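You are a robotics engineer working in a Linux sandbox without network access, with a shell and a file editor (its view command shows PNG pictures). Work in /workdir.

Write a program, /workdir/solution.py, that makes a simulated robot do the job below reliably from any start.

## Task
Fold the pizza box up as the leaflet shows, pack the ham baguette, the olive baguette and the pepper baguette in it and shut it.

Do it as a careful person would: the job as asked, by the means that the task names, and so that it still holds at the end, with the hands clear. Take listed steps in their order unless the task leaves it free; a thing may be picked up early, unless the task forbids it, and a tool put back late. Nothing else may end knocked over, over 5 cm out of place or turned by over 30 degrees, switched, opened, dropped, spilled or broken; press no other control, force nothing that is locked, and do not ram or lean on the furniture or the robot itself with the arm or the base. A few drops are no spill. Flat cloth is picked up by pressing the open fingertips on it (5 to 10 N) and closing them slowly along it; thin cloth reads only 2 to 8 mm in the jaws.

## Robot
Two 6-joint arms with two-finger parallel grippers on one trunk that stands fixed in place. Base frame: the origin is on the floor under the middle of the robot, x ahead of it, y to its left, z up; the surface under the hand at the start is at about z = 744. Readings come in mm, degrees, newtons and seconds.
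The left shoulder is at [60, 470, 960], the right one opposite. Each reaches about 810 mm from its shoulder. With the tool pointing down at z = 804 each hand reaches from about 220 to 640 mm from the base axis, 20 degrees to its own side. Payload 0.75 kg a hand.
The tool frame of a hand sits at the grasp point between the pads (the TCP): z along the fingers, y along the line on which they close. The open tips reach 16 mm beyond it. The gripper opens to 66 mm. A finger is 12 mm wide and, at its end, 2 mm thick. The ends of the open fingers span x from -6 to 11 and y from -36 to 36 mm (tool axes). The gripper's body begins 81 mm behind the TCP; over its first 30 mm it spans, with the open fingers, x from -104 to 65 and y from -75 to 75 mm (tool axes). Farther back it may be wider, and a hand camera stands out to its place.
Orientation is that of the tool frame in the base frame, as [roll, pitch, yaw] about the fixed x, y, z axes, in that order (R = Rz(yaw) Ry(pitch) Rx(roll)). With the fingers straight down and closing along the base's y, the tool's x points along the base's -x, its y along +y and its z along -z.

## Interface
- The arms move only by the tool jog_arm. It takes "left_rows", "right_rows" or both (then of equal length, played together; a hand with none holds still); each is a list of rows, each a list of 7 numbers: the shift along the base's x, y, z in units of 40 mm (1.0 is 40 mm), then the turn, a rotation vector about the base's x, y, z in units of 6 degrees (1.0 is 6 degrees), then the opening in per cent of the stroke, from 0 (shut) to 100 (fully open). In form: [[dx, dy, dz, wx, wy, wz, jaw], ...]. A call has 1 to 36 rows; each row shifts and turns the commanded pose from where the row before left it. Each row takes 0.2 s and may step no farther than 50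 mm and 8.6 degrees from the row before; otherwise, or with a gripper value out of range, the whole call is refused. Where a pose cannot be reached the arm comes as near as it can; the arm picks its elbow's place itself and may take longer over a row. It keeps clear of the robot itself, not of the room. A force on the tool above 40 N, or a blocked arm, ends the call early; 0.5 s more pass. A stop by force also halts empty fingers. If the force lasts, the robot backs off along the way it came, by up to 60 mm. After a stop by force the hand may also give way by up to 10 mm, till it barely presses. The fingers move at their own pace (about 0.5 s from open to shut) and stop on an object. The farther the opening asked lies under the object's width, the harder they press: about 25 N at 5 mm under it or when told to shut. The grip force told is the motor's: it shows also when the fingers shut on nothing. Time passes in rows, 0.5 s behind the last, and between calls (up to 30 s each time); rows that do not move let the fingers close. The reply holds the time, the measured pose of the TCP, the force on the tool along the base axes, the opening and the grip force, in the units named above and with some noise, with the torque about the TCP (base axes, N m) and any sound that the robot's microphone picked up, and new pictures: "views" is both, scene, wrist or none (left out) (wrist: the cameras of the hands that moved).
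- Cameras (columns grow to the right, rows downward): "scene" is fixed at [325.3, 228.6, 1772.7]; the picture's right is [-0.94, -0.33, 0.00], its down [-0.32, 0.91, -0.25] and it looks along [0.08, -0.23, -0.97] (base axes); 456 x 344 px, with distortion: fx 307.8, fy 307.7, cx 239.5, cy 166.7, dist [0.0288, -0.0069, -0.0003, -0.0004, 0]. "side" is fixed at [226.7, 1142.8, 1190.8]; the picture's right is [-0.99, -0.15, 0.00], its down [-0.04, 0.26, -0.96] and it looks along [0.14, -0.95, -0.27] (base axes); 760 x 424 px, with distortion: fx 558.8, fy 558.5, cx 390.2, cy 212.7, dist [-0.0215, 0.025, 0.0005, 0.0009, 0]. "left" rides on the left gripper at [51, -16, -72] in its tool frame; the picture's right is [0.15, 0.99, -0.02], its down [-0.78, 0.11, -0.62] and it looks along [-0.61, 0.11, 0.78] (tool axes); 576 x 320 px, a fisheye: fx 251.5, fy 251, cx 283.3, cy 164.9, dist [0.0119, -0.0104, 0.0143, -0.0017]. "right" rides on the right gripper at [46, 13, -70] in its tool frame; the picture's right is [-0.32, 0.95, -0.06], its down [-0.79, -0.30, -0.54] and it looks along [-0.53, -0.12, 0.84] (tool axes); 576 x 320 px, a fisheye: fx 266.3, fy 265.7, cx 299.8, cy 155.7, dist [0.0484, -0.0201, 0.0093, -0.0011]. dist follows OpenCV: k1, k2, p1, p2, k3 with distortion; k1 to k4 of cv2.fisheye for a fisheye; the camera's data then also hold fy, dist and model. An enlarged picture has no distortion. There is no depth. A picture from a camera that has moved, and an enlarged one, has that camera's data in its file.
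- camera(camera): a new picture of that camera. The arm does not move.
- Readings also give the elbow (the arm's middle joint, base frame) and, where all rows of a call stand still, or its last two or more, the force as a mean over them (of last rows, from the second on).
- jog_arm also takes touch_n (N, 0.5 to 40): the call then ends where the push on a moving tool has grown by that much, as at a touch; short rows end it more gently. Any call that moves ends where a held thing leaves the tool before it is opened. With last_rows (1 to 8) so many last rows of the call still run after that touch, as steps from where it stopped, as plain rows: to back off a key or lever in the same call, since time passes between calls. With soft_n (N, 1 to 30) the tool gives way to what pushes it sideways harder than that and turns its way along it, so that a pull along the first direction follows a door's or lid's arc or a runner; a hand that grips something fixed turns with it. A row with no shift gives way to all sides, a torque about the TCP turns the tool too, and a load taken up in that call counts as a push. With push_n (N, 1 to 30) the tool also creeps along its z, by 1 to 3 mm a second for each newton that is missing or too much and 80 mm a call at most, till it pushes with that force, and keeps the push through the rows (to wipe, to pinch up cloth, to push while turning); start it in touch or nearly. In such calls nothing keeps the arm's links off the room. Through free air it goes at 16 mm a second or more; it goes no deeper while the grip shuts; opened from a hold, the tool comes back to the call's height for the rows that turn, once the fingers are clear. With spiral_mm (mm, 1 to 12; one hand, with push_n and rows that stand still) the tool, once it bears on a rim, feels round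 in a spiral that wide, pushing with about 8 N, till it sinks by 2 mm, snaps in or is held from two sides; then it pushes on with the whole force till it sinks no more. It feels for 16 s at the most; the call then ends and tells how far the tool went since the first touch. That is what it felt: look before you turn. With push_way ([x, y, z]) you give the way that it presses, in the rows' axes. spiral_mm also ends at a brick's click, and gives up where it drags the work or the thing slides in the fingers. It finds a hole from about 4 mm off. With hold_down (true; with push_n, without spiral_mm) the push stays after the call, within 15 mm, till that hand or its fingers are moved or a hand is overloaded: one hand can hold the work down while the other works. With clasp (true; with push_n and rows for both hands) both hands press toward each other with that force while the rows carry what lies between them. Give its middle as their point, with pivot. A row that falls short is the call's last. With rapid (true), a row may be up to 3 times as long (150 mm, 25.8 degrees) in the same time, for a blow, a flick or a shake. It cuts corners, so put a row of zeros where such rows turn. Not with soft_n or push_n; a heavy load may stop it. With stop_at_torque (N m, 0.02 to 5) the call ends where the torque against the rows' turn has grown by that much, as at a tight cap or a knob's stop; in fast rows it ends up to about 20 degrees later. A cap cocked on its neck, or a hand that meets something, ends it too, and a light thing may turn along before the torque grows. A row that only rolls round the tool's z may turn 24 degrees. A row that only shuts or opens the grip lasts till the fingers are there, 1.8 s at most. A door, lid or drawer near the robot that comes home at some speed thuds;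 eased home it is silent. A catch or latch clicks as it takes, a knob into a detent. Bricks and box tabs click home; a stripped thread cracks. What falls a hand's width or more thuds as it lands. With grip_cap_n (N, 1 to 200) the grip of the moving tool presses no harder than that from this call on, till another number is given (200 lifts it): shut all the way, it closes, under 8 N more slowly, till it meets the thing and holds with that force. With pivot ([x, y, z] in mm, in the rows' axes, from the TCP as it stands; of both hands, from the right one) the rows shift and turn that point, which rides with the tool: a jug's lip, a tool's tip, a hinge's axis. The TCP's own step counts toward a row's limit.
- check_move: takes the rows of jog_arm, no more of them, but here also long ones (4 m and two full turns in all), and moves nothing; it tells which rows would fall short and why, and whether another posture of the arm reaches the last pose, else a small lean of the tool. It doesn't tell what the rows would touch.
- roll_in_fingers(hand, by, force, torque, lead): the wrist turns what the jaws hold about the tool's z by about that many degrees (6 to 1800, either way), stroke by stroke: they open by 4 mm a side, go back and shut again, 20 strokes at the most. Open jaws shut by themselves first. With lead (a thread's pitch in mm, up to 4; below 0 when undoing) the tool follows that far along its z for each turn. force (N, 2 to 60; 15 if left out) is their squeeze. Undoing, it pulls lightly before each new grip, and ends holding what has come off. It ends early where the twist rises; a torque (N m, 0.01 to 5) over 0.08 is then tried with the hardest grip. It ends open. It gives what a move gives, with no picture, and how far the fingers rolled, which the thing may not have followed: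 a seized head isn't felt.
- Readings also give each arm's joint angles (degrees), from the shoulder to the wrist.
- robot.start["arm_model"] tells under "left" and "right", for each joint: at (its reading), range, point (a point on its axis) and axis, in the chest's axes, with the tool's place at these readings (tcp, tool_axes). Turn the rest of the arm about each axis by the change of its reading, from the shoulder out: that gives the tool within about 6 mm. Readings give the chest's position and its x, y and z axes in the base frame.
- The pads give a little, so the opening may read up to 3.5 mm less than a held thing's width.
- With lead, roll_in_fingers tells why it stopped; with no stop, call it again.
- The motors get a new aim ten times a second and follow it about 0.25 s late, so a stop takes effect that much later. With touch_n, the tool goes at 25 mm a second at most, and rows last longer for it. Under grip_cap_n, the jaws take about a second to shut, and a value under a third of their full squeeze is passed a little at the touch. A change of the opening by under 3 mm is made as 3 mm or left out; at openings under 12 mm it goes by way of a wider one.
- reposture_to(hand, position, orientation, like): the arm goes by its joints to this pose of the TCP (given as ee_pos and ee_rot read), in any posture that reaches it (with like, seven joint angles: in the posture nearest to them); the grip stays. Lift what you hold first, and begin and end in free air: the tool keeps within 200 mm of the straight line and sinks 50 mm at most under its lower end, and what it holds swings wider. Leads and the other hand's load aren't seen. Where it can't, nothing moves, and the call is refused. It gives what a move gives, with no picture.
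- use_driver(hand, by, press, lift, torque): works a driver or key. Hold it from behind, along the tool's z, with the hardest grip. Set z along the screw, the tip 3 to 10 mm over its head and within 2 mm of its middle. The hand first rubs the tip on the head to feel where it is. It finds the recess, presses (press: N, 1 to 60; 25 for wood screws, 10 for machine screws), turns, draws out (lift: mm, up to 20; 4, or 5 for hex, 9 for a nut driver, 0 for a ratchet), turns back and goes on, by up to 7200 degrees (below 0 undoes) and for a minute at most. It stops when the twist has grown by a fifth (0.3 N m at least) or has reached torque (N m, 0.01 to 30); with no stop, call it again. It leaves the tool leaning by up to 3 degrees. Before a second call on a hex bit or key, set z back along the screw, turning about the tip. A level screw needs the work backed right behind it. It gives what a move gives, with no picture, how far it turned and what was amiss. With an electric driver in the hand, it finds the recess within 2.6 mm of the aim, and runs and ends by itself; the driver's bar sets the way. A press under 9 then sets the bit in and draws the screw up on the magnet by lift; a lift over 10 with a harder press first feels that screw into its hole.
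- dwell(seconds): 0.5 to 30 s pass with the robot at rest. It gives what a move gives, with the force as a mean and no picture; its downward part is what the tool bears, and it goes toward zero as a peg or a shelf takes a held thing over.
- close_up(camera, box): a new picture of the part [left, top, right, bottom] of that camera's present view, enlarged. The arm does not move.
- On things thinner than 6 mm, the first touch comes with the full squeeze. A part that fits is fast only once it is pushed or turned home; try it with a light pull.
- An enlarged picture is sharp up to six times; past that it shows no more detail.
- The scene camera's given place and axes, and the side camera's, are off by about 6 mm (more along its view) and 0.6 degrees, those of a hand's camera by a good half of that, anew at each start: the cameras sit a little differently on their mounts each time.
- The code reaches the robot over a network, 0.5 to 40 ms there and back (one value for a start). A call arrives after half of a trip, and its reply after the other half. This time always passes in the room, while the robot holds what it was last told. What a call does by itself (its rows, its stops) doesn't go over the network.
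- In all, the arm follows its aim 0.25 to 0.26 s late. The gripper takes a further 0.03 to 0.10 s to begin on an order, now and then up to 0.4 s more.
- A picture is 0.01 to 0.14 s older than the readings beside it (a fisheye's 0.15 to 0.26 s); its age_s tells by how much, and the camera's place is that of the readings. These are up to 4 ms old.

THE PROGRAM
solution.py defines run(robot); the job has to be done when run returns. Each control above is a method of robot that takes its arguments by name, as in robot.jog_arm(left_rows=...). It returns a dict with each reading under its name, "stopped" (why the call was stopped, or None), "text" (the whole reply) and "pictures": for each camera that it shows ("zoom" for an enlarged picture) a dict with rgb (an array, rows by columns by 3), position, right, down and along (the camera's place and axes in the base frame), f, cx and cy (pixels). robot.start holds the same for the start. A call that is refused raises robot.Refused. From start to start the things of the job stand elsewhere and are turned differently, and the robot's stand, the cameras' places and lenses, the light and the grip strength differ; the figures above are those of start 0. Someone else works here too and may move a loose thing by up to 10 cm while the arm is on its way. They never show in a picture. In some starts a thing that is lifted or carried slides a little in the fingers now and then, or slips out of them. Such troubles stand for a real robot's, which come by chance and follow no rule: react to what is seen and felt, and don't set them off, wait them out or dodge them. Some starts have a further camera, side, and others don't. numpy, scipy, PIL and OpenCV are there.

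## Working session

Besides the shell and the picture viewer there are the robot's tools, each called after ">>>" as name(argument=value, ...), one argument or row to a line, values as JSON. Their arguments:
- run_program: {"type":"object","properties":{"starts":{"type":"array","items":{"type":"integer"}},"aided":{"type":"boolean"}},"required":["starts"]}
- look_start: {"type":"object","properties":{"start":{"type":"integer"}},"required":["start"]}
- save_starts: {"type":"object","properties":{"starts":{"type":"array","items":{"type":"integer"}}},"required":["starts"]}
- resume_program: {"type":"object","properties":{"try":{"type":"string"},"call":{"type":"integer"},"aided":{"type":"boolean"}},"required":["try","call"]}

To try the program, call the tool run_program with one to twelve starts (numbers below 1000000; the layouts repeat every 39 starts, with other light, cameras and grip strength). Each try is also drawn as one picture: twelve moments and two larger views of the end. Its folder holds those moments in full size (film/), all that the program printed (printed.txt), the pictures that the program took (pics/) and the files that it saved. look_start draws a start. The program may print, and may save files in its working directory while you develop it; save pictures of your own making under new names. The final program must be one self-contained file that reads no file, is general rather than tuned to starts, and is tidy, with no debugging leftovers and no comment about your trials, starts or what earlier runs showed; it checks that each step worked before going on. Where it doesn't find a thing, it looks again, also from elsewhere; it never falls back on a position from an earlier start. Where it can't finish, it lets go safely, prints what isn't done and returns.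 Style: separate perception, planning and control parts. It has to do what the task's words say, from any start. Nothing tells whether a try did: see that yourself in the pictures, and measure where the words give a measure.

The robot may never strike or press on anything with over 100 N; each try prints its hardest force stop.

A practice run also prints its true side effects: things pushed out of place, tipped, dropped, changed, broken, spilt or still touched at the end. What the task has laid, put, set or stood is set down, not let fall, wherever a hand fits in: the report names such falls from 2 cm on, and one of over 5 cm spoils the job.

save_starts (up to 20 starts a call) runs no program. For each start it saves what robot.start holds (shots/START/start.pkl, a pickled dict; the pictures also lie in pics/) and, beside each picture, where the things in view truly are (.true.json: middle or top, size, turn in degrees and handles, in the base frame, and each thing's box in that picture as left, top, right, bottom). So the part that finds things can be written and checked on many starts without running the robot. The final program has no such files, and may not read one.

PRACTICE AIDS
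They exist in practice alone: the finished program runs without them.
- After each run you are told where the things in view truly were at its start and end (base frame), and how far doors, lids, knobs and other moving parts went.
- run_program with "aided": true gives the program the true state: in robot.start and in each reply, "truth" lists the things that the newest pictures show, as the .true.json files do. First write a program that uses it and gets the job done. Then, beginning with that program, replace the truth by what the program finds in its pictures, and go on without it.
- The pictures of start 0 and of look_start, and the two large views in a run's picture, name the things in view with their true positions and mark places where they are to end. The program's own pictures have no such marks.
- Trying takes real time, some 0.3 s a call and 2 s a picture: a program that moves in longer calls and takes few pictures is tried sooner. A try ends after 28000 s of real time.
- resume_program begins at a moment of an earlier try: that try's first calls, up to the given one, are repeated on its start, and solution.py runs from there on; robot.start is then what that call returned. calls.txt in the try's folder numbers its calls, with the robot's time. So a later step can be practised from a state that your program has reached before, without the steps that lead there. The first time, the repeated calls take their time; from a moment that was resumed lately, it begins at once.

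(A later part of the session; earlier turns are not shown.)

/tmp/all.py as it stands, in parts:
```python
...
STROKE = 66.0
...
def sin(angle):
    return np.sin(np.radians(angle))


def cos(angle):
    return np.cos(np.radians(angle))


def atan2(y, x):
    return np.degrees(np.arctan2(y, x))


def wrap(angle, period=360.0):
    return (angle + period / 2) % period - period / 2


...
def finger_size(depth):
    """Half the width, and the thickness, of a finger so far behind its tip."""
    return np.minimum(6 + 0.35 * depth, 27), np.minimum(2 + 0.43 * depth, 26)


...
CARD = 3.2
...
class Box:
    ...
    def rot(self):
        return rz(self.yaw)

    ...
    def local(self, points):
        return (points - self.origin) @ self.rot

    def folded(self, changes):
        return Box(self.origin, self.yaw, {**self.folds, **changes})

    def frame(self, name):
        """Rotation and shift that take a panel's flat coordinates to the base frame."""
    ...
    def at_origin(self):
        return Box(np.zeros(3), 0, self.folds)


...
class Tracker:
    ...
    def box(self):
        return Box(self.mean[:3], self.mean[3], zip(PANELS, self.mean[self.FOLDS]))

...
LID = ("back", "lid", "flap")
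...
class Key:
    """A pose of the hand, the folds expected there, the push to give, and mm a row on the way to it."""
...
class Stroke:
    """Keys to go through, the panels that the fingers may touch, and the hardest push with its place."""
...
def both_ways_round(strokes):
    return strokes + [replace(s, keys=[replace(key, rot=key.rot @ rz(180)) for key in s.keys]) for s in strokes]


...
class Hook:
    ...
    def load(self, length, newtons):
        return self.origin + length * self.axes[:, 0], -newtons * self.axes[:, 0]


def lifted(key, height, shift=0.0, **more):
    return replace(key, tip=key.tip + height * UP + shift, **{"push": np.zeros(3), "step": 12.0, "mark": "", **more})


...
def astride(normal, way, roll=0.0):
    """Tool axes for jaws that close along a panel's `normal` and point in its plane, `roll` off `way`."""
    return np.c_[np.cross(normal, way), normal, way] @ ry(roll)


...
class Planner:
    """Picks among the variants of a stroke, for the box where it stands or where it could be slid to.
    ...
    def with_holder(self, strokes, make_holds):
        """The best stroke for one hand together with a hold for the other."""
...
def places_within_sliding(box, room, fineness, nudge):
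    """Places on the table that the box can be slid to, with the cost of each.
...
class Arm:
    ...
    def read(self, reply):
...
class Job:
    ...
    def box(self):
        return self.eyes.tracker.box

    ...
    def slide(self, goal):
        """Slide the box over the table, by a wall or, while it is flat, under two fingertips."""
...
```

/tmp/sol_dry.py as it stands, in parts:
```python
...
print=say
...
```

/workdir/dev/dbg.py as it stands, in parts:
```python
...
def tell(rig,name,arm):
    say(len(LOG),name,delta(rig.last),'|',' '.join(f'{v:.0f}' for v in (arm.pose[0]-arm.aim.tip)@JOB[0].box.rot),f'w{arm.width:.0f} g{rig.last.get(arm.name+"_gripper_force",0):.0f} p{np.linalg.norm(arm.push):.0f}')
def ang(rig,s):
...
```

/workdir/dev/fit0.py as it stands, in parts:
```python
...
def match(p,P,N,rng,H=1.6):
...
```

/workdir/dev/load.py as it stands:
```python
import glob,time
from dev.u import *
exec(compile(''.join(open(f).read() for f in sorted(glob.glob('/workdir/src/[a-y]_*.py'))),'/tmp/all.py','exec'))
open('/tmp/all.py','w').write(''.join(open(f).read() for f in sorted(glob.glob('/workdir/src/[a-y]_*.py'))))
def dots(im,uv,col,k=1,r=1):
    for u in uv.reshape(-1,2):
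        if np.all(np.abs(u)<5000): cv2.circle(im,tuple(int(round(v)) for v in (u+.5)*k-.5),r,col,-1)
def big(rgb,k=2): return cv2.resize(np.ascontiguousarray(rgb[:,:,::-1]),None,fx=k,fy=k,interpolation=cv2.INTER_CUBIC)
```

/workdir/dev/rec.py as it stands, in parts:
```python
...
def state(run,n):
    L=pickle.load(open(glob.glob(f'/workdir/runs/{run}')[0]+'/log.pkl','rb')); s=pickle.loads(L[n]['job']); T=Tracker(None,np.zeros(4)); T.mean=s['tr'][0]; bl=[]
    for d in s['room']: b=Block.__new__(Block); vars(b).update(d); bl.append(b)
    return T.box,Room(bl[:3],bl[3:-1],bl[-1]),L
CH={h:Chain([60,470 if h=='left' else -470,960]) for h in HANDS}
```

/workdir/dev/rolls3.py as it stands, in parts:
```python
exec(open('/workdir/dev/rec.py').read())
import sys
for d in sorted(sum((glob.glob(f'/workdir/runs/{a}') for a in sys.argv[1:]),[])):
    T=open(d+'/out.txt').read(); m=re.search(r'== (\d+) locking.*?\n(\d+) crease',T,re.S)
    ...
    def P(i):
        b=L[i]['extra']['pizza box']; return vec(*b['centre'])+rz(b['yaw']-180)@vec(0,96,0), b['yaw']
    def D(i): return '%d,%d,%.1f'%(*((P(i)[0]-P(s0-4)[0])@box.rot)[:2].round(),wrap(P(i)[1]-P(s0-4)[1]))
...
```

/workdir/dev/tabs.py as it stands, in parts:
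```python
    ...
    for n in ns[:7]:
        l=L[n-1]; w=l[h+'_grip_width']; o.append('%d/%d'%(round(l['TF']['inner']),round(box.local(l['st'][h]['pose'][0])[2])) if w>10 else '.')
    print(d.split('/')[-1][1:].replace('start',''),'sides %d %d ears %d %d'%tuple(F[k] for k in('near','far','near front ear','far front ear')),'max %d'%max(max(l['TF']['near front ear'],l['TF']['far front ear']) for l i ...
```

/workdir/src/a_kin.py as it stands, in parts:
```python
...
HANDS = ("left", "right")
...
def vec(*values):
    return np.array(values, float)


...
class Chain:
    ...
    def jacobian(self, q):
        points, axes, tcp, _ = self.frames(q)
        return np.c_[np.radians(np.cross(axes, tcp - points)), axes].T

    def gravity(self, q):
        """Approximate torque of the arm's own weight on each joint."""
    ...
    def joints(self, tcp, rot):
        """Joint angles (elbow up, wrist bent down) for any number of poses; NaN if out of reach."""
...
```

```bash
cd /workdir && ./part 062_start17 395 560 140 | grep -v "room" | sed 's/ s[0-9]*\/[0-9]* l[0-9]*\/[0-9]* r[0-9]*\/[0-9]*//' | head -70
```

```text
399 set t680 box=359,-57,-4 Lbe=89 iw=98 bw=88 lid=9 | -4 -1 1 w2 g33 p8
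408 d -8 -3 -1 -1 back:53/35 lid:1/8 far back ear:93/86
 fold back: 34 (109) true 35 lid -0/8
 fold flap: 1 (23) true 0
 fold far wing: 1 (37) true 0
 fold near wing: 1 (5) true 0
408 d -8 -3 -1 -1 lid:-0/8 far back ear:93/86
== 408 turning the wings in
 plan near wing P=1 0.0s None
 plan far wing P=1 0.3s 1.3 [350. -60.] -5 right sc1 [ 114. -252.] hold [-25. -33.] [-0.1 -0.5]
413 d -8 -4 -1 -1 lid:-2/8 far back ear:93/86
417 set t718 box=359,-60,-5 Rbe=85 Lbe=86 bw=32 lid=4 Lw=123 flap=-4 | 2 -1 2 w2 g33 p0
426 d -8 -3 -1 -1 lid:-2/4 far back ear:93/86
 fold back: 35 (165) true 36 lid -2/4
 fold flap: 3 (23) true -1
 fold far wing: 73 (24) true 71
 fold near wing: 1 (30) true 0
426 d -8 -3 -1 -1 lid:-2/4 far back ear:93/86
 plan near wing P=1 0.0s None
428 s196/204 d -8 -3 -1 -1 far back ear:93/86
 plan near wing P=252 0.6s 2.8 [351. -64.] 13 right sc1 [-114. -253.] hold [-25. -33.] [-0.1 -0.5]
434 s148/153 r63/64 d -8 -3 -1 -1 far back ear:93/86
441 s152/161 r60/68 d -8 -4 -1 -1 far back ear:94/86
 plan near wing P=1 0.3s 1.5 [349. -64.] 13 right sc1 [-114. -254.] hold [-25. -33.] [-0.2 -0.4]
446 d -8 -4 -1 -1 far back ear:94/86
450 set t776 box=357,-61,13 bw=30 Rw=119 flap=-1 | 2 4 2 w2 g33 p0
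459 d -8 -4 -1 -1 lid:-2/2 far back ear:94/86 near back ear:88/85
 fold back: 33 (152) true 34 lid -2/2
 fold flap: 0 (18) true -1
 fold far wing: 72 (19) true 71
 fold near wing: 70 (37) true 69
459 d -8 -4 -1 -1 lid:-3/2 far back ear:94/86 near back ear:88/85
== 459 creasing the wings
 plan near wing P=1 0.3s 1.6 [348. -64.] 12 right sc0.3 [-100. -254.] hold [ 0. -66.] [ 0. -0.5]
 plan far wing P=1 0.0s None
464 d -8 -4 -1 -1 far back ear:94/86 near back ear:88/85
469 set t807 box=359,-64,16 bw=34 lid=12 Rw=107 flap=1 | -4 -1 0 w39 g27 p2
478 d -7 -4 -1 -1 far back ear:94/86 near back ear:88/85
 fold back: 36 (155) true 36 lid 1/0
 fold flap: -1 (41) true 1
 fold far wing: 74 (22) true 71
 fold near wing: 68 (13) true 69
478 d -7 -4 -1 -1 far back ear:94/86 near back ear:88/85
 plan near wing P=1 0.3s 1.4 [352. -68.] 16 right sc0 [ -99. -245.] hold [ 0. -33.] [-0. -0.5]
 plan far wing P=1 0.0s None
483 d -7 -4 -1 -1 far back ear:94/86 near back ear:88/85
488 set t839 box=363,-66,20 bw=46 lid=4 Rw=130 | 1 0 1 w32 g28 p2
497 d -7 -4 -1 -1 lid:-1/4 far back ear:94/86 near back ear:88/85 near wing:69/77
 fold back: 36 (122) true 37 lid 1/4
 fold flap: 2 (26) true 1
 fold far wing: 75 (30) true 71
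 fold near wing: 80 (23) true 77
497 d -7 -4 -2 -1 lid:-1/4 far back ear:94/86 near back ear:88/85
 plan near wing P=1 0.3s 1.9 [355. -70.] 19 right sc0.3 [ -96. -242.] hold [ 0. -33.] [ 0.2 -0.4]
 plan far wing P=1 0.0s None
502 d -8 -4 -1 -1 lid:-1/4 far back ear:94/86 near back ear:88/85
507 set t871 box=367,-67,24 bw=40 lid=12 Rw=119 | -1 -3 -1 w36 g30 p2
516 d -8 -4 -1 -1 lid:-1/11 far back ear:93/86 near back ear:88/85
 fold back: 37 (125) true 36 lid -0/11
 fold flap: 2 (23) true 1
 fold far wing: 74 (19) true 71
 fold near wing: 84 (19) true 77
516 d -8 -4 -1 -1 lid:-1/11 far back ear:93/86 near back ear:88/85 near wing:83/77
 plan far wing P=1 0.0s None
518 s182/192 d -7 -4 -1 0 far back ear:93/86 near back ear:88/85 near wing:83/77
 plan far wing P=391 0.8s 5.5 [348. -47.] -3 right sc0 [ 100. -246.] hold [-25. -66.] [-0.1 -0.5]
524 s147/158 l31/35 d -8 -4 -1 -1 far back ear:93/86 near back ear:88/85 near wing:83/77
531 s167/177 l35/37 d -8 -3 -1 -1 far back ear:93/86 near back ear:88/85 near wing:84/77
 plan far wing P=1 0.3s 4.1 [348. -48.] -3 right sc0.3 [ 100. -250.] hold [ 25. -66.] [ 0.3 -0.3]
536 d -8 -4 -1 -1 far back ear:93/86 near back ear:88/85 near wing:84/77
```

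```bash
cd /workdir && grep -n "def \|^class " src/c_see.py; sed -n '/def find_fold(/,/^class Eyes/p' src/c_see.py | head -60; sed -n '/def expect/,/def find_room/p' src/c_see.py
```

```text
13:def grid(*axes):
17:def ramp(values, low, high):
21:def sample(image, pixels):
25:def paint(image, pixels, value):
29:class Picture:
35:    def __init__(self, data, white=None, card=0.42):
48:    def table_colour(self, rgb):
54:    def project(self, points):
65:    def scale(self, points):
70:    def grain(self):
78:    def across(self, points, tangents, outwards):
88:def find_steps(image, inside, outside, pixels, normals, reach, least):
102:def finger_edges():
110:def camera_mount(picture, tip, rot):
123:def posed(points, poses):
130:class Pattern:
133:    def __init__(self, inside, outside):
137:    def score(self, picture, image, poses):
141:    def find(self, picture, image, poses, step, swing):
153:def around(centre, reach, step, yaws):
158:def find_leaflet(picture, image, height):
160:    def on_sheet(places):
169:def loaf_outline(length, width):
176:def find_loaves(picture, guesses, count):
188:def name_loaves(picture, loaves):
197:def follow_loaves(loaves, expected):
199:    def strain(order):
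205:def rectangle(size, count=2):
210:def find_tray(picture, centre):
212:    def best(guesses, sizes, swing):
228:def lineage(name):
232:def slab_planes(outline):
245:def moved_with(names):
250:class Contour:
253:    def __init__(self, box, eye, panels=None):
273:    def hits(self, rays):
281:def box_pattern(box, picture):
286:def fold_evidence(box, pictures, name):
300:def find_fold(box, pictures, name, spans):
309:    def scores(options):
325:def box_mask(box, picture):
335:def twists(points, axes):
340:class Tracker:
351:    def __init__(self, chains, pose):
357:    def box(self):
360:    def joint_error(self, hand):
363:    def assume(self, which, values, spread):
368:    def loosen(self, which, spread):
371:    def assume_folds(self, folds):
374:    def predict(self):
384:    def place_camera(self, view):
397:    def measure(self, view, panels, part):
417:    def fit(self, views, panels=None):
431:class View:
438:class Eyes:
441:    def __init__(self, rig):
446:    def view(self, camera, data):
459:    def take(self, camera):
462:    def close_up(self, points):
469:    def box_view(self):
475:    def learn_colours(self, view):
486:    def update(self, views):
506:    def expect(self, *strokes):
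514:    def find_folds(self, views, spans):
525:    def find_box(self):
550:    def find_room(self, expected, count):
571:    def find_loaf(self, hand, loaf):
def find_fold(box, pictures, name, spans):
    """A crease's angle within its span, and by how much that matches better than clearly different ones.

    A wall can only be told together with the strip that hangs on it, so that strip's angles are given too.
    The strip stays bent far only while it holds its wall upright.
    """
    strip = {"front": ("rim", "inner"), "back": ("lid",)}.get(name, ())
    names, columns = (name, *strip), [0] + [1] * len(strip)

    def scores(options):
        evidence = [fold_evidence(box.folded(dict(zip(names, angles))), pictures, name) for angles in options]
        return evidence - np.abs(options - [box.folds[crease] for crease in names]).mean(1) / 60

    steps = (5, 2) if strip else (3,)
    options = grid(*(np.arange(*spans[crease], step) for crease, step in zip(names, steps)))[:, columns]
    if name == "front":
        options = np.r_[options, options * (1, 1, 0)]
    options = options[(options[:, 1:] < 66).all(1) | (options[:, 0] > 75)]
    coarse = scores(options)
    near = options[coarse.argmax()] + grid(*[range(-2, 3)] * len(steps))[:, columns]
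    fine = scores(near)
    best = near[fine.argmax()]
    return dict(zip(names, best)), fine.max() - coarse[np.abs((options - best).sum(1)) > 12].max(initial=-np.inf)


def box_mask(box, picture):
    mask = np.zeros(picture.red.shape, np.uint8)
    for name, panel in PANELS.items():
        outline = np.linspace(panel[3], np.roll(panel[3], -1, 0), 8, endpoint=False, axis=1).reshape(-1, 3)
        for face in (-CARD / 2, CARD / 2):
            pixels = np.clip(picture.project(box.place(name, outline + face * UP)), -5000, 5000)
            cv2.fillPoly(mask, [np.int32(16 * pixels)], 1, shift=4)
    return mask


def twists(points, axes):
    """Velocity at the origin and rate of turn, for a degree about each axis."""
    return np.radians(np.c_[np.cross(points, axes), axes])


class Tracker:
    """A Kalman filter over the box's pose and folds, the scene camera's mount, and the arms' joint errors.

    An arm's error has a lasting part, and a passing one that changes with its posture.
    """

    POSE, PLACE, FOLDS, SCENE = np.r_[:4], np.r_[0, 1, 3], np.r_[4:19], np.r_[19:25]
    LASTING = {"left": np.r_[25:31], "right": np.r_[31:37]}
    PASSING = {"left": np.r_[37:43], "right": np.r_[43:49]}
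    PLAY = vec(0.15, 0.15, 0.2, 0.4, 0.3, 0.5)

    def __init__(self, chains, pose):
        self.chains, self.mean, self.locked = chains, np.r_[pose, np.zeros(45)], {}
        self.cov = np.diag(np.r_[30, 30, 8, 5, [0.3] * 15, 6, 6, 10, [0.6] * 3, [1.5, 1, 1, 4, 2, 4] * 2,
                                 self.PLAY, self.PLAY] ** 2)

    @property
    def box(self):
        return Box(self.mean[:3], self.mean[3], zip(PANELS, self.mean[self.FOLDS]))

    def expect(self, *strokes):
        """Note the creases that strokes will move, the chief one first, with the span that each may be left in."""
        box, keys = self.tracker.box, [key for stroke in strokes for key in stroke.keys]
        self.unsure = {}
        for name in (strokes[0].touches[0], *compress(PANELS, moved_with(strokes[0].touches))):
            angles = [box.folds[name], *(key.folds[name] for key in keys if name in key.folds)]
            self.unsure[name] = min(angles) - 22, max(angles) + 15

    def find_folds(self, views, spans):
        """Measure creases, each within its span; returns the ones that showed clearly."""
        clear = []
        for name in PANELS:
            if name in spans and name not in (*self.tracker.locked, *clear):
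                folds, margin = find_fold(self.tracker.box, [view.picture for view in views], name, spans)
                if margin > 3.5:
                    self.tracker.assume_folds(folds)
                    clear += folds
        return clear

    def find_box(self):
        """Search the whole table for the box, in about the shape that it is thought to have."""
        picture, known = self.take("scene").picture, self.tracker
        box = known.box if known else Box(vec(400, 0, TABLE_HEIGHT), 0)
        yaws = box.yaw + (np.arange(-42, 43, 6) if known else np.arange(-180, 180, 6))
        guesses = grid(range(180, 680, 16), range(-480, 400, 16), box.origin[2:], yaws)
        pose, score = box_pattern(box, picture).find(picture, picture.tan - picture.clear, guesses, 16, 6)
        if score < 0.6:
            return False
        self.tracker = known or Tracker(self.rig.chains, pose)
        before = self.tracker.mean.copy()
        self.tracker.assume(Tracker.PLACE, pose[Tracker.PLACE], (15, 15, 4))
        views = [self.box_view()]
        if self.update(views):
            return True
        if known:
            self.tracker.fit(views, ~moved_with(self.unsure))
            self.find_folds(views, {name: (min(box.folds[name], 0) - 18, max(box.folds[name], 0) + 30)
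                                    for name in PANEL_NAMES[1:]} | self.unsure)
            if self.update(views):
                return True
        self.tracker.mean = before
        self.tracker = known
        return False

    def find_room(self, expected, count):
```

```bash
cd /workdir && ./part 062_start17 536 640 140 | grep "set t\|plan .* right\|plan .* left\|Trouble\|fold far w\|==" | head -40; cat > dev/pinch.py <<'E'
import sys,glob,re
for d in sorted(glob.glob(f'/workdir/runs/{sys.argv[1]}')):
    T=open(d+'/out.txt').read(); m=re.search(r'== \d+ creasing the wings(.*?)(\n== |\Z)',T,re.S)
    if not m: continue
    o=[];last=None
    for l in m[1].splitlines():
        p=re.match(r' plan (\w+) wing P=1 \S+ (\S+) \[.*?\] (\S+) (\w+) sc(\S+) \[\s*(\S+)\s+(\S+)\]',l)
        if p and (last is None or float(p[2])<float(last[2])): last=p
        if re.search('P=\d\d',l): last=None
        s=re.match(r'\d+ set .*?\| (.*)',l)
        if s and last:
            w=re.search(('Rw' if last[1]=='near' else 'Lw')+r'=(\d+)',l); o.append(f"{last[1][0]}{last[4][0].upper()} y{last[7][1:4]} sc{last[5]} {w[1] if w else '?'} {re.search(r'w[0-9]+',s[1])[0]};"); last=None
    print(d.split('/')[-1][1:].replace('start',''),*o)
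E
python3 dev/pinch.py '06[12]*'; python3 dev/pinch.py '058*'
```

```text
541 set t929 box=361,-51,-9 bw=42 lid=8 Lw=109 | 9 -3 8 w38 g29 p2
 fold far wing: 74 (26) true 71
 plan far wing P=1 0.3s 3.5 [353. -54.] -10 right sc0 [ 100. -246.] hold [-25. -66.] [-0. -0.5]
 plan near wing P=330 0.8s 3 [341. -54.] 17 right sc0 [ -99. -246.] hold [ 25. -66.] [ 0.2 -0.4]
 plan far wing P=330 0.7s 5 [353. -54.] -10 right sc0.3 [ 97. -244.] hold [-25. -66.] [-0. -0.5]
 plan near wing P=1 0.4s 1.3 [342. -54.] 16 right sc0 [ -99. -250.] hold [ 0. -66.] [-0. -0.5]
Trouble in creasing the wings: a pose is out of reach
 plan near wing P=1 0.3s 1.5 [342. -55.] 16 right sc0.3 [-100. -249.] hold [ 25. -66.] [ 0.2 -0.4]
588 set t1011 box=352,-55,17 bw=48 lid=1 Rw=162 | -1 0 0 w14 g2 p2
 fold far wing: 75 (29) true 71
 plan far wing P=379 1.0s 5.1 [356. -34.] -10 right sc0 [ 100. -245.] hold [ 25. -66.] [ 0.2 -0.4]
 plan far wing P=1 0.4s 3.7 [358. -35.] -10 right sc0 [ 100. -247.] hold [ 25. -66.] [ 0.2 -0.4]
622 set t1074 box=372,-34,-15 bw=44 lid=6 Lw=129 | 3 0 3 w32 g24 p2
 fold far wing: 80 (22) true 78
== 631 turning the flap in
 plan flap P=1 0.3s 0.1 [365. -39.] -15 right sc0 [ 30. -292.] hold [-50. 0.] [0. 0.]
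640 set t1107 box=374,-36,-15 bw=35 lid=2 Lw=78 flap=90 | -1 -1 1 w2 g33 p0
61_15 nR y254 sc0.3 114 w37; nR y245 sc0.0 130 w32; nR y246 sc0.0 158 w17; fR y250 sc0.0 126 w34;
61_18 nR y254 sc0.3 156 w17;
61_19 nR y252 sc0.3 118 w36; nR y244 sc0.3 126 w34; nR y243 sc0.3 ? w33; fR y247 sc0.0 161 w16; nR y249 sc0.0 159 w15;
61_21 nR y254 sc0.0 143 w26; fR y248 sc0.3 109 w39;
61_22 nR y253 sc0.3 116 w37; nR y245 sc0.3 110 w39; nR y243 sc0.3 123 w35; nR y246 sc0.0 155 w18; fR y251 sc0.0 133 w31; nR y250 sc0.3 161 w15;
61_23 nR y257 sc0.3 128 w33; nR y246 sc0.3 ? w33; nR y247 sc0.0 156 w18; nR y246 sc0.0 160 w17;
61_24 nR y253 sc0.0 158 w16; fR y255 sc0.0 ? w35;
61_26 nR y254 sc0.0 125 w34; nR y248 sc0.0 128 w33; nR y246 sc0.3 114 w37; fR y246 sc0.3 109 w38;
61_27 nR y252 sc0.0 157 w15; fR y254 sc0.0 156 w18; nR y248 sc0.3 163 w14;
61_7 nR y259 sc0.3 121 w36; nR y247 sc0.0 159 w16; fR y254 sc0.0 159 w17; nR y250 sc0.0 163 w14;
62_10 nR y252 sc0.0 132 w31; fR y249 sc0.3 109 w39;
62_17 nR y254 sc0.3 107 w39; nR y245 sc0.0 130 w32; nR y242 sc0.3 119 w36; fR y250 sc0.3 109 w38; nR y250 sc0.0 162 w14; fR y247 sc0.0 129 w32;
62_28 nR y253 sc0.3 157 w16; nR y244 sc0.3 162 w15;
62_29 nR y251 sc0.3 112 w38; nR y245 sc0.0 127 w33; nR y244 sc0.3 118 w36; nR y245 sc0.0 160 w16; fR y249 sc0.0 161 w16;
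62_33 nR y249 sc0.0 126 w34; nR y244 sc0.0 134 w30; fR y248 sc0.0 129 w32; nR y249 sc0.0 162 w15;
62_35 nR y250 sc0.0 157 w16; fR y250 sc0.3 121 w35; nR y250 sc0.0 162 w15; fR y250 sc0.0 159 w16; nR y250 sc0.3 ? w16;
62_36 nR y252 sc0.3 112 w38; nR y243 sc0.0 156 w16; fR y254 sc0.0 161 w16;
62_38 nR y252 sc0.3 ? w35; nR y244 sc0.3 153 w16; fR y247 sc0.3 159 w16;
62_60 nR y257 sc0.3 128 w33; fR y252 sc0.0 172 w9;
62_65 nR y252 sc0.3 111 w38; nR y244 sc0.3 109 w39; nR y248 sc0.0 153 w19; fR y251 sc0.0 157 w19;
58_11 nR y254 sc0.0 158 w16; fR y251 sc0.0 158 w17;
58_14 nR y248 sc0.3 ? w36; nR y245 sc0.0 154 w17; fR y254 sc0.0 160 w16; nR y251 sc0.3 162 w15;
58_16 nR y255 sc0.0 159 w16; fR y250 sc0.0 157 w18;
58_3 nR y254 sc0.3 110 w38; nR y247 sc0.0 159 w16; fR y254 sc0.0 151 w22; nR y252 sc0.3 115 w33;
58_44 nR y250 sc0.0 125 w34; nR y246 sc0.0 137 w29; fR y253 sc0.0 129 w32;
58_73 nR y252 sc0.3 121 w35; nR y245 sc0.3 124 w35; nR y246 sc0.0 159 w16; fR y249 sc0.0 124 w34;
58_82 nR y254 sc0.0 159 w17; fR y253 sc0.0 123 w35; nR y251 sc0.3 ? w16;
58_9 nR y252 sc0.0 156 w16; fR y255 sc0.0 159 w16;/workdir/dev/pinch.py:9: SyntaxWarning: invalid escape sequence '\d'
  if re.search('P=\d\d',l): last=None
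/workdir/dev/pinch.py:9: SyntaxWarning: invalid escape sequence '\d'
  if re.search('P=\d\d',l): last=None
```

```bash
cd /workdir && cat > dev/pinch2.py <<'E'
exec(open('/workdir/dev/rec.py').read())
import sys,pickle
for d in sorted(sum((glob.glob(f'/workdir/runs/{a}') for a in sys.argv[1:]),[])):
    T=open(d+'/out.txt').read(); m=re.search(r'== \d+ creasing the wings(.*?)(\n== |\Z)',T,re.S)
    if not m: continue
    for s in list(re.finditer(r'\n(\d+) set ',m[1]))[:3]:
        n=int(s[1]); box,_,L=state(d.split('/')[-1],n-2); h='right'
        w='near wing' if box.local(L[n-1]['st'][h]['pose'][0])[0]<0 else 'far wing'
        R=box.folded({'back':46,'lid':4}).frame('lid')[0]; z=R.T@L[n-1]['st'][h]['aim'][1][:,2]; o=[]
        for i in (n-2,n-1):
            e=L[i]; st=e['st'][h]; er=(st['pose'][0]-st['aim'][0])@R
            o.append('%d+%d %d w%d/%d g%d e%d,%d dy%d'%(e['TF']['back'],e['TF']['lid'],e['TF'][w],e[h+'_grip_width'],st['gap'],e[h+'_gripper_force'],round(er[0]),round(er[2]),wrap(e['extra']['pizza box']['yaw']-L[n-4]['extra']['pizza box']['yaw'])))
        print(d.split('/')[-1][1:].replace('start',''),n,w[0],'r%d'%round(abs(np.degrees(np.arcsin(z[0])))),'%d'%L[n-4]['TF'][w],'|',' | '.join(o))
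E
./py dev/pinch2.py '062*'
```

```text
62_10 404 n r10 71 | 43+5 108 w41/37 g20 e1,1 dy2 | 40+7 131 w31/16 g29 e2,-1 dy2
62_10 438 f r25 70 | 46+3 97 w42/36 g30 e7,2 dy-6 | 41+8 108 w38/16 g26 e10,4 dy-6
62_10 461 f r25 70 | 47+4 95 w42/36 g24 e8,2 dy-4 | 42+10 107 w38/16 g28 e10,3 dy-5
62_17 469 n r10 69 | 39+6 95 w42/36 g32 e-4,-2 dy2 | 34+12 107 w38/16 g27 e-4,-1 dy3
62_17 488 n r40 69 | 48+3 107 w42/37 g13 e-1,0 dy2 | 45+4 130 w31/16 g27 e1,0 dy3
62_17 507 n r40 76 | 46+5 103 w40/36 g31 e0,-2 dy3 | 39+11 118 w36/16 g29 e-1,-3 dy4
62_28 425 n r10 70 | 41+4 102 w41/36 g24 e-3,-2 dy2 | 44+2 156 w16/16 g4 e1,-2 dy2
62_28 449 f r10 71 | 51+0 160 w14/16 g2 e3,0 dy-3 | 50+0 162 w14/16 g3 e0,-3 dy-3
62_28 469 n r25 91 | 50+0 127 w35/36 g0 e-1,-1 dy1 | 50+0 162 w15/16 g2 e-2,-3 dy1
62_29 397 n r10 71 | 42+5 99 w42/36 g31 e-3,-1 dy3 | 36+10 112 w37/16 g31 e-3,-1 dy4
62_29 416 n r40 71 | 36+4 106 w42/37 g22 e1,-2 dy3 | 36+5 126 w33/16 g30 e1,-1 dy3
62_29 435 n r10 75 | 37+7 103 w41/36 g24 e-2,-2 dy3 | 37+11 117 w36/16 g31 e-1,-2 dy4
62_33 376 n r40 70 | 45+3 106 w42/37 g22 e0,-2 dy3 | 43+4 126 w33/16 g21 e0,-1 dy3
62_33 395 n r40 74 | 47+3 108 w43/37 g9 e0,-1 dy2 | 46+3 134 w30/16 g22 e1,-1 dy2
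62_33 429 f r25 70 | 49+1 104 w43/37 g11 e6,2 dy-4 | 45+4 128 w32/16 g21 e4,2 dy-4
62_35 389 n r40 70 | 45+2 110 w41/37 g16 e1,-2 dy3 | 47+1 157 w15/16 g2 e0,-1 dy3
62_35 423 f r25 71 | 47+0 102 w41/36 g17 e7,1 dy-4 | 44+3 121 w35/16 g28 e6,2 dy-5
62_35 446 f r25 71 | 49+2 97 w42/36 g16 e6,2 dy-5 | 44+6 110 w38/16 g29 e7,3 dy-6
62_36 387 n r10 70 | 34+6 98 w42/36 g28 e-2,0 dy3 | 34+10 112 w37/16 g29 e-2,1 dy4
62_36 406 n r40 70 | 48+3 105 w42/37 g23 e0,-1 dy3 | 50+3 156 w16/16 g3 e1,0 dy3
62_36 440 f r25 70 | 43+4 106 w42/37 g23 e4,2 dy-4 | 44+3 160 w15/16 g3 e0,1 dy-4
62_38 398 n r10 70 | 41+4 102 w41/36 g24 e-3,-2 dy3 | 39+5 122 w35/16 g26 e-1,-2 dy3
62_38 417 n r10 123 | 47+3 104 w41/36 g21 e0,-1 dy3 | 48+3 153 w16/16 g4 e2,-2 dy4
62_38 452 f r10 70 | 48+1 111 w40/36 g18 e5,2 dy-4 | 48+1 158 w16/16 g3 e3,0 dy-4
62_60 429 n r10 71 | 37+7 102 w41/36 g21 e-3,-1 dy3 | 37+5 128 w32/16 g21 e0,-1 dy3
62_60 463 f r25 70 | 47+2 108 w42/37 g10 e6,1 dy-4 | 48+1 171 w8/16 g3 e0,1 dy-4
62_65 399 n r10 70 | 36+5 98 w41/36 g28 e-1,-1 dy3 | 36+11 110 w38/16 g30 e-1,0 dy4
62_65 418 n r10 110 | 46+4 96 w42/36 g29 e-2,0 dy3 | 46+9 108 w38/16 g25 e-2,1 dy4
62_65 441 n r10 70 | 45+4 96 w42/36 g25 e-2,-1 dy2 | 45+9 109 w38/16 g26 e-2,0 dy3
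```

```bash
cd /workdir && sed -n '/^def finger_size/,/^def hand_distance/p' src/a_kin.py; grep -n "^FINGER\|^HAND" -A3 src/a_kin.py; cat dev/e20.py; cat mk
```

```text
def finger_size(depth):
    """Half the width, and the thickness, of a finger so far behind its tip."""
    return np.minimum(6 + 0.35 * depth, 27), np.minimum(2 + 0.43 * depth, 26)


def finger_points(gap, depths):
    return np.array([(sx * finger_size(d)[0], sy * (gap / 2 + finger_size(d)[1]), -d)
                     for d in depths for sx in (-1, 1) for sy in (-1, 1)])


BODY_POINTS = np.array([corner for part in HAND_PARTS for corner in product(*part.T)]
                       + [(x, y, -97) for x in (-30, 30) for y in (-40, 0, 40)]
                       + [(x, y, -185) for x in (-33, 33) for y in (-33, 33)] + [(0, -75, -97), (0, 75, -97)])
SHUT_HAND, OPEN_HAND = (np.r_[finger_points(gap, (0, 15, 32, 57)), BODY_POINTS] for gap in (0, STROKE))


def hand_points(tips, rots, gaps):
    """Points on the hand's surface, for each of several poses."""
    shapes = SHUT_HAND + (OPEN_HAND - SHUT_HAND) * (gaps / STROKE)[:, None, None]
    return tips[:, None] + shapes @ rots.transpose(0, 2, 1)


def hand_distance(points, tips, rots, gaps, spared=0.0):
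19:HANDS = ("left", "right")
20-UP = np.array([0.0, 0.0, 1.0])
21-DOWN = np.diag([-1.0, 1.0, -1.0])
22-FLANGE = np.array([[0.0, 0.0, 1.0], [0.0, 1.0, 0.0], [-1.0, 0.0, 0.0]])
--
25:HAND = 199.8
26-TIP = 16.0
27-STROKE = 66.0
28-JOINT_LOW = np.array([-120.0, -70.0, 26.0, -168.0, 16.0, -168.0])
--
154:HAND_PARTS = np.array([[[-30, -75, -121], [30, 75, -97]], [[-33, -33, -250], [33, 33, -121]],
155-                       [[-104, -22, -158], [-30, 22, -108]], [[30, -28, -115], [66, 28, -78]]], float)
156-
157-
# tracing only: the job itself uses no truth
print=say
_up=Eyes.update
def _up2(self,views):
    record(self,views); ok=_up(self,views); say(len(LOG),'see',ok,self.tracker.told,versus(JOB[0])); return ok
Eyes.update=_up2
_ff=find_fold
def find_fold(box,pictures,name,sp):
    a,m=_ff(box,pictures,name,sp); say(f'  fold {name}: {a[name]:.0f} ({m:.0f}) true {TF[name]:.0f}',*(f'{k} {v:.0f}/{TF[k]:.0f}' for k,v in list(a.items())[1:])); return a,m
def off(p,n): return (f'{p[0]-EXTRA[n]["centre"][0]:.0f},{p[1]-EXTRA[n]["centre"][1]:.0f},{wrap(p[3]-EXTRA[n]["yaw"],180):.0f}' if n in EXTRA else f'@{p[0]:.0f},{p[1]:.0f},{p[3]:.0f}')
_fr=Eyes.find_room
def _fr2(self,*e):
    t=time.process_time(); r=_fr(self,*e)
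    say(len(LOG),f'room {time.process_time()-t:.0f}s',*([None] if not r else [off(r[0],'leaflet'),off(r[1][0],'baking tray'),f'{r[1][1][0]:.0f}',*(n[0]+off(p,n+' baguette') for n,p in r[2].items())])); return r
Eyes.find_room=_fr2
_fl=Eyes.find_loaf
def _fl2(self,h,l):
    r=_fl(self,h,l); say(len(LOG),'loaf',None if r is None else r-l); return r
Eyes.find_loaf=_fl2
def timed(name):
    f=getattr(Planner,name)
    def g(self,*a):
        t=time.process_time(); p=f(self,*a)
        say(f' plan {name} P={len(self.places)} {time.process_time()-t:.1f}s',*([None] if p.box is None else [f'{p.cost:.1f}',p.box.origin[:2].round(),round(p.box.yaw),p.hands[0],*(f'sc{s.cost:.1f}' for s in p.strokes)])); return p
    setattr(Planner,name,g)
timed('for_packing'); timed('in_turn')
_ach=Job.achieve
def _ach2(self,name,*a):
    if name.startswith(UNTIL): raise Trouble('halt')
    say('==',len(LOG),name); _ach(self,name,*a)
Job.achieve=_ach2
_run=run
def run(robot):
    try: _run(robot)
    finally: savelog()
Job.note=lambda self,key,arm: (key.mark in('crease','set','tabs','over') or key.step==5 and not key.mark) and _note(self,key,arm)
#!/bin/bash
cd /workdir; cat src/[a-y]_*.py dev/dbg.py > solution.py
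[ -n "$RES" ] && python3 dev/res.py $RES >> solution.py
cat "$@" >> solution.py; python3 -m py_compile solution.py
```

```bash
cd /workdir && cp -r src old/src_v7 && grep -n "def state" -A22 dev/rec.py; cat dev/ed.py; cat dev/res.py | head -30
```

```text
16:def state(run,n):
17-    L=pickle.load(open(glob.glob(f'/workdir/runs/{run}')[0]+'/log.pkl','rb')); s=pickle.loads(L[n]['job']); T=Tracker(None,np.zeros(4)); T.mean=s['tr'][0]; bl=[]
18-    for d in s['room']: b=Block.__new__(Block); vars(b).update(d); bl.append(b)
19-    return T.box,Room(bl[:3],bl[3:-1],bl[-1]),L
20-CH={h:Chain([60,470 if h=='left' else -470,960]) for h in HANDS}
def sub(f,*pairs):
    f='/workdir/'+(f if '/' in f else 'src/'+f.removesuffix('.py')+'.py'); s=open(f).read()
    for a,b in zip(pairs[::2],pairs[1::2]):
        assert s.count(a)==1,(f,s.count(a),a); s=s.replace(a,b)
    open(f,'w').write(s)
def cut(f,a,b,new):
    f='/workdir/'+(f if '/' in f else 'src/'+f.removesuffix('.py')+'.py'); s=open(f).read(); i=s.index(a); j=s.index(b,i+1) if b else len(s)
    open(f,'w').write(s[:i]+new+s[j:])
# emits the state of run RUN after call N as source, for resume_program (job state: as it was when call N+1 returned)
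import sys,pickle,glob,base64,zlib,os
run,n=sys.argv[1].split(':'); n=int(n); d=glob.glob(f'/workdir/runs/{run}*')[0]; L=pickle.load(open(d+'/log.pkl','rb')); e=L[n-1]; nx=L[min(n,len(L)-1)]
st=d.split('start')[1].split('_')[0]; s=pickle.load(open(sorted(glob.glob(f'/workdir/runs/*start{st}/start.pkl')+glob.glob(f'/workdir/runs/*start{st}_*/start.pkl'))[-1],'rb'))
for h in e['st']: e['st'][h]['zero']=nx['st'][h]['zero']
print("RESUME=pickle.loads(__import__('zlib').decompress(__import__('base64').b64decode(%r)))"%base64.b64encode(zlib.compress(pickle.dumps(dict(n=n,st=e['st'],job=nx['job'],extra=e.get('extra'),TF=e.get('TF',{}),arm_model=s['arm_model'],cams={k:dict(v,rgb=v['rgb']*0+99) for k,v in s['pictures'].items() if k in('scene','side')})))))
```

```bash
cd /workdir && cat > /tmp/new.py <<'E'
def pinch_strokes(box, wing):
    """One finger bears behind the lid and raises it a little; the other's pad takes a wing over by its edge.

    The hand turns as the jaws close, so that neither finger has to slide.
    """
    strokes, rest = [], min(box.folds[wing], 76)
    for roll, seat in product((-5, 10, 25, 40), (3, 7)):
        lead = max(finger_size(depth)[0] * cos(roll) - depth * sin(roll) for depth in (0, 18))

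        def pinch(angle, slack, depth=37, room=0.0, **more):
            folds = {"back": box.folds["back"] + 11 * (not room), "lid": box.folds["lid"] + 4 * (not room), wing: angle}
            middle, axes = box.folded(folds).crease(wing)
            out, inside, crease = axes[:, 0], axes[:, 2], box.folded(folds).frame("lid")[0][:, 1]
            span = (37 + 40 * cos(angle)) * out + (CARD / 2 + 40 * sin(angle)) * inside
            skew = max(atan2(span @ out, span @ inside) - atan2(seat, np.linalg.norm(span)), 0)
            normal, across = cos(skew) * inside + sin(skew) * out, cos(skew) * out - sin(skew) * inside
            gap = min(span @ normal + slack, STROKE)
            tip = middle - 51 * crease - depth * out - (CARD / 2 + room) * inside + lead * across + gap / 2 * normal
            return Key(tip, astride(normal, cos(roll) * crease - sin(roll) * across), gap, folds, **more)

        first = pinch(rest, STROKE, 14, room=14)
        way_in = [lifted(first, 0, -90 * first.rot[:, 2]), first, pinch(rest, STROKE, 14), pinch(rest, STROKE)]
        keys = [*[pinch(rest, -4)] * 3, *(pinch(angle, -4, step=4) for angle in (90, 110, 130, 146)),
                pinch(160, 0, step=4, mark="set"), pinch(130, STROKE, step=4)]
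        keys[5].mark = "halt"
        strokes.append(Stroke([*way_in, *keys, *way_in[-2::-1]], (wing, *LID), (seat - 3) / 8 + (roll < 0)))
    return both_ways_round(strokes)


E
cat > /tmp/t.py <<'E'
exec(open('/workdir/dev/rec.py').read())
old=pinch_strokes
exec(open('/tmp/new.py').read())
for d in sorted(glob.glob('/workdir/runs/06[12]*')):
    T=open(d+'/out.txt').read(); m=re.search(r'== (\d+) creasing the wings',T)
    if not m: continue
    box,room,L=state(d.split('/')[-1],int(m[1])); o=[]
    P=places_within_sliding(box,room,1,0)
    for w in ('near wing','far wing'):
        for f in (old,pinch_strokes):
            p=Planner(CH,room,box,{**P,box:0.0}).with_holder(f(box.at_origin(),w),hold_strokes)
            if p.box is None: o.append('None'); continue
            R=box.at_origin().folded({'back':46,'lid':4}).frame('lid')[0]; k=[k for k in p.strokes[0].keys if k.mark=='set'][0]
            o.append('%.1f %s r%d sc%.1f y%d'%(p.cost,p.hands[0][0],abs(np.degrees(np.arcsin((R.T@k.rot[:,2])[0]))).round(),p.strokes[0].cost,p.box.yaw))
    print(d.split('/')[-1][1:].replace('start',''),' | '.join(o))
E
./py /tmp/t.py
```

```text
61_15 1.3 r r10 sc0.3 y13 | 0.1 r r40 sc0.0 y13 | 3.4 r r10 sc0.0 y13 | 2.4 r r10 sc0.0 y13
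61_18 1.3 r r10 sc0.3 y16 | 0.8 r r40 sc0.0 y16 | 3.8 r r10 sc0.0 y16 | 2.6 r r10 sc0.0 y16
61_19 1.4 r r10 sc0.3 y12 | 1.1 r r10 sc0.0 y12 | 3.8 r r10 sc0.3 y12 | 2.2 r r40 sc0.0 y-5
61_21 1.6 r r10 sc0.0 y7 | 1.2 r r10 sc0.0 y7 | 4.6 r r25 sc0.0 y-1 | 2.2 r r40 sc0.0 y-10
61_22 1.3 r r10 sc0.3 y10 | 1.1 r r10 sc0.0 y10 | 4.6 r r25 sc0.0 y-7 | 3.0 r r40 sc0.5 y-7
61_23 1.9 r r10 sc0.3 y3 | 1.1 r r10 sc0.0 y3 | 4.4 r r10 sc0.0 y3 | 2.4 r r10 sc0.0 y3
61_24 1.0 r r40 sc0.0 y13 | 0.1 r r40 sc0.0 y13 | 3.1 r r10 sc0.0 y13 | 2.3 r r40 sc0.0 y-4
61_26 2.3 r r10 sc0.0 y-2 | 0.9 r r10 sc0.0 y-2 | 4.4 r r25 sc0.0 y-2 | 2.4 r r40 sc0.0 y-20
61_27 2.4 r r40 sc0.0 y10 | 0.7 r r40 sc0.0 y10 | 5.0 r r25 sc0.0 y1 | 2.6 r r40 sc0.0 y-16
61_7 1.8 r r10 sc0.3 y6 | 1.0 r r25 sc0.0 y6 | 4.4 r r10 sc0.0 y6 | 2.5 r r10 sc0.0 y6
62_10 1.8 r r10 sc0.0 y2 | 1.3 r r5 sc1.0 y2 | 4.4 r r10 sc0.3 y2 | 2.2 r r40 sc0.0 y-15
62_17 1.6 r r10 sc0.3 y12 | 1.0 r r10 sc0.0 y12 | 4.7 r r25 sc0.3 y-5 | 2.9 r r40 sc0.5 y-14
62_28 1.3 r r10 sc0.3 y12 | 0.9 r r25 sc0.0 y12 | 3.7 r r10 sc0.0 y12 | 2.3 r r10 sc0.0 y12
62_29 2.0 r r10 sc0.3 y15 | 0.6 r r10 sc0.0 y15 | 5.2 r r25 sc0.3 y-2 | 3.3 r r40 sc0.0 y-11
62_33 1.7 r r40 sc0.0 y18 | 0.2 r r40 sc0.0 y18 | 4.9 r r25 sc0.0 y0 | 2.5 r r40 sc0.0 y-17
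62_35 1.4 r r40 sc0.0 y13 | 0.2 r r40 sc0.0 y13 | 4.8 r r25 sc0.0 y-4 | 2.4 r r40 sc0.0 y-13
62_36 2.2 r r10 sc0.3 y3 | 0.9 r r10 sc0.0 y3 | 4.8 r r25 sc0.0 y-5 | 2.6 r r40 sc0.0 y-23
62_38 2.1 r r10 sc0.3 y7 | 1.0 r r10 sc0.0 y7 | 4.7 r r10 sc0.3 y7 | 2.4 r r10 sc0.0 y7
62_60 1.3 r r10 sc0.3 y10 | 0.6 r r40 sc0.0 y10 | 4.5 r r25 sc0.0 y-7 | 3.5 r r10 sc0.0 y1
62_65 2.3 r r10 sc0.3 y0 | 1.3 r r5 sc1.0 y0 | 4.7 r r10 sc0.0 y0 | 2.3 r r10 sc0.0 y0
```

```bash
cd /workdir && sed -n '/^class Chain/,/^class Block/p' src/a_kin.py | grep -v '^$' | head -64; cat > /tmp/f.py <<'E'
exec(open('/workdir/dev/rec.py').read())
import pickle
R=[]
for d in sorted(glob.glob('/workdir/runs/062*')):
    L=pickle.load(open(d+'/log.pkl','rb'))
    for h in HANDS:
        A=[]
        for e in L:
            if e and e['name']=='jog_arm' and h+'_rows' in e['kw'] and not e['stopped']:
                s=e['st'][h]
                if np.abs(s['push']).max()<1e-6 and s['pose'][0][2]>840 and e[h+'_gripper_force']<3:
                    rot=Rotation.from_euler('xyz',e[h+'_ee_rot'],degrees=True).as_matrix(); q=CH[h].joints(vec(*e[h+'_ee_pos']),rot)
                    if not np.isfinite(q).all(): continue
                    J=CH[h].jacobian(q); tau=np.degrees(J[:3].T@vec(*e[h+'_contact_force']))/1000+J[3:].T@vec(*e[h+'_wrist_torque'])
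                    A.append(np.r_[tau*s['sense'],CH[h].gravity(q)])
        A=np.array(A); R.append(A); print(d[-7:],h[0],len(A),np.median(A[:,:6],0).round(2))
A=np.concatenate(R)
for j in range(6): print(j,np.percentile(A[:,j],[5,25,50,75,95]).round(2),np.polyfit(np.abs(A[:,6+j]),A[:,j],1).round(3) if A[:,6+j].std()>0.01 else '')
E
./py /tmp/f.py | tail -14
```

```text
class Chain:
    """Kinematics of one six-joint arm."""
    def __init__(self, shoulder):
        self.shoulder = np.asarray(shoulder, float)
    def frames(self, q):
        """Points on and directions of the joint axes, then the TCP's place and axes."""
        r0 = rz(q[0])
        elbow = self.shoulder + r0 @ ry(q[1]) @ UPPER_ARM
        r2 = r0 @ ry(q[1] + q[2] - 90)
        wrist = elbow + FOREARM * r2[:, 0]
        r4 = r2 @ rx(q[3]) @ ry(q[4])
        points = np.array([self.shoulder, self.shoulder, elbow, wrist, wrist, wrist])
        axes = np.array([UP, r0[:, 1], r0[:, 1], r2[:, 0], r4[:, 1], r4[:, 0]])
        return points, axes, wrist + HAND * r4[:, 0], r4 @ rx(q[5]) @ FLANGE
    def pose(self, q):
        return self.frames(q)[2:]
    def jacobian(self, q):
        points, axes, tcp, _ = self.frames(q)
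        return np.c_[np.radians(np.cross(axes, tcp - points)), axes].T
    def gravity(self, q):
        """Approximate torque of the arm's own weight on each joint."""
        points, axes, tcp, rot = self.frames(q)
        masses = ((0.79, points[1] + 0.69 * (points[2] - points[1]), 2),
                  (0.73, points[2] + 0.62 * (points[3] - points[2]), 3),
                  (0.72, tcp + rot @ vec(-10, 0, -100), 6))
        torque = np.zeros(6)
        for mass, centre, n in masses:
            arm = centre - points[:n]
            torque[:n] += 9.81e-3 * mass * (arm[:, 0] * axes[:n, 1] - arm[:, 1] * axes[:n, 0])
        return torque
    def joints(self, tcp, rot):
        """Joint angles (elbow up, wrist bent down) for any number of poses; NaN if out of reach."""
        wrist = tcp - HAND * rot[..., 2] - self.shoulder
        upper, span = np.linalg.norm(UPPER_ARM), np.linalg.norm(wrist, axis=-1)
        span = np.where((span > 60) & (span < upper + FOREARM - 0.5), span, np.nan)
        crook = atan2(UPPER_ARM[0], UPPER_ARM[2])
        rise = np.degrees(np.arccos((upper ** 2 + span ** 2 - FOREARM ** 2) / (2 * upper * span)))
        bend = np.degrees(np.arccos((upper ** 2 + FOREARM ** 2 - span ** 2) / (2 * upper * FOREARM)))
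        q0 = atan2(wrist[..., 1], wrist[..., 0])
        q1 = 90 - atan2(wrist[..., 2], np.hypot(wrist[..., 0], wrist[..., 1])) - rise - crook
        q2 = 180 - bend + crook
        c0, s0, c2, s2 = (f(a)[..., None] for a in (q0, q1 + q2 - 90) for f in (cos, sin))
        x, y, z = np.moveaxis(rot @ FLANGE.T, -2, 0)
        x, y = c0 * x + s0 * y, c0 * y - s0 * x
        x, z = c2 * x - s2 * z, s2 * x + c2 * z
        q4 = atan2(np.hypot(x[..., 1], x[..., 2]), x[..., 0])
        return np.stack([q0, q1, q2, atan2(y[..., 0], -z[..., 0]), q4, atan2(x[..., 1], x[..., 2])], -1)
    def bones(self, q):
        """Points along the forearm and on into the hand."""
        points, _, tcp, _ = self.frames(q)
        return np.r_[np.linspace(points[2], points[3], 9), np.linspace(points[3], tcp, 6)[1:3]]
    def tip_pose(self, q):
        tcp, rot = self.pose(q)
        return tcp + TIP * rot[:, 2], rot
    def solve(self, tip, rot):
        return self.joints(tip - TIP * rot[..., 2], rot)
# The hand's rail, motor, bracket and camera, as blocks in tool axes from between the fingertips.
HAND_PARTS = np.array([[[-30, -75, -121], [30, 75, -97]], [[-33, -33, -250], [33, 33, -121]],
                       [[-104, -22, -158], [-30, 22, -108]], [[30, -28, -115], [66, 28, -78]]], float)
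def finger_size(depth):
    """Half the width, and the thickness, of a finger so far behind its tip."""
    return np.minimum(6 + 0.35 * depth, 27), np.minimum(2 + 0.43 * depth, 26)
def finger_points(gap, depths):
    return np.array([(sx * finger_size(d)[0], sy * (gap / 2 + finger_size(d)[1]), -d)
start36 l 40 [-0.2  -0.74 -2.04  0.01  0.14 -0.  ]
start36 r 55 [-0.17 -0.52 -2.22  0.02 -0.14 -0.  ]
start38 l 39 [-0.06 -0.05 -2.92  0.04 -0.33 -0.02]
start38 r 56 [-0.25 -0.69 -2.16  0.05 -0.08 -0.01]
start60 l 41 [-0.3  -0.36 -2.48 -0.02 -0.15 -0.02]
start60 r 60 [-0.24 -0.3  -1.78 -0.01 -0.34 -0.  ]
start65 l 49 [-0.22 -0.37 -2.4  -0.04 -0.02 -0.  ]
start65 r 62 [ 0.02 -0.7  -2.22  0.13 -0.28 -0.01]
0 [-1.42 -0.37 -0.16  0.09  1.02] 
1 [-3.05 -1.55 -0.39  0.29  1.42] [-0.01 -0.61]
2 [-4.36 -3.43 -2.31 -1.44  0.89] [-0.27 -1.35]
3 [-0.44 -0.14  0.02  0.23  0.72] [ 0.6  -0.01]
4 [-2.55 -1.29 -0.13  1.28  3.22] [-1.28  0.33]
5 [-0.07 -0.04 -0.01  0.01  0.05] [-0.07 -0.01]
```

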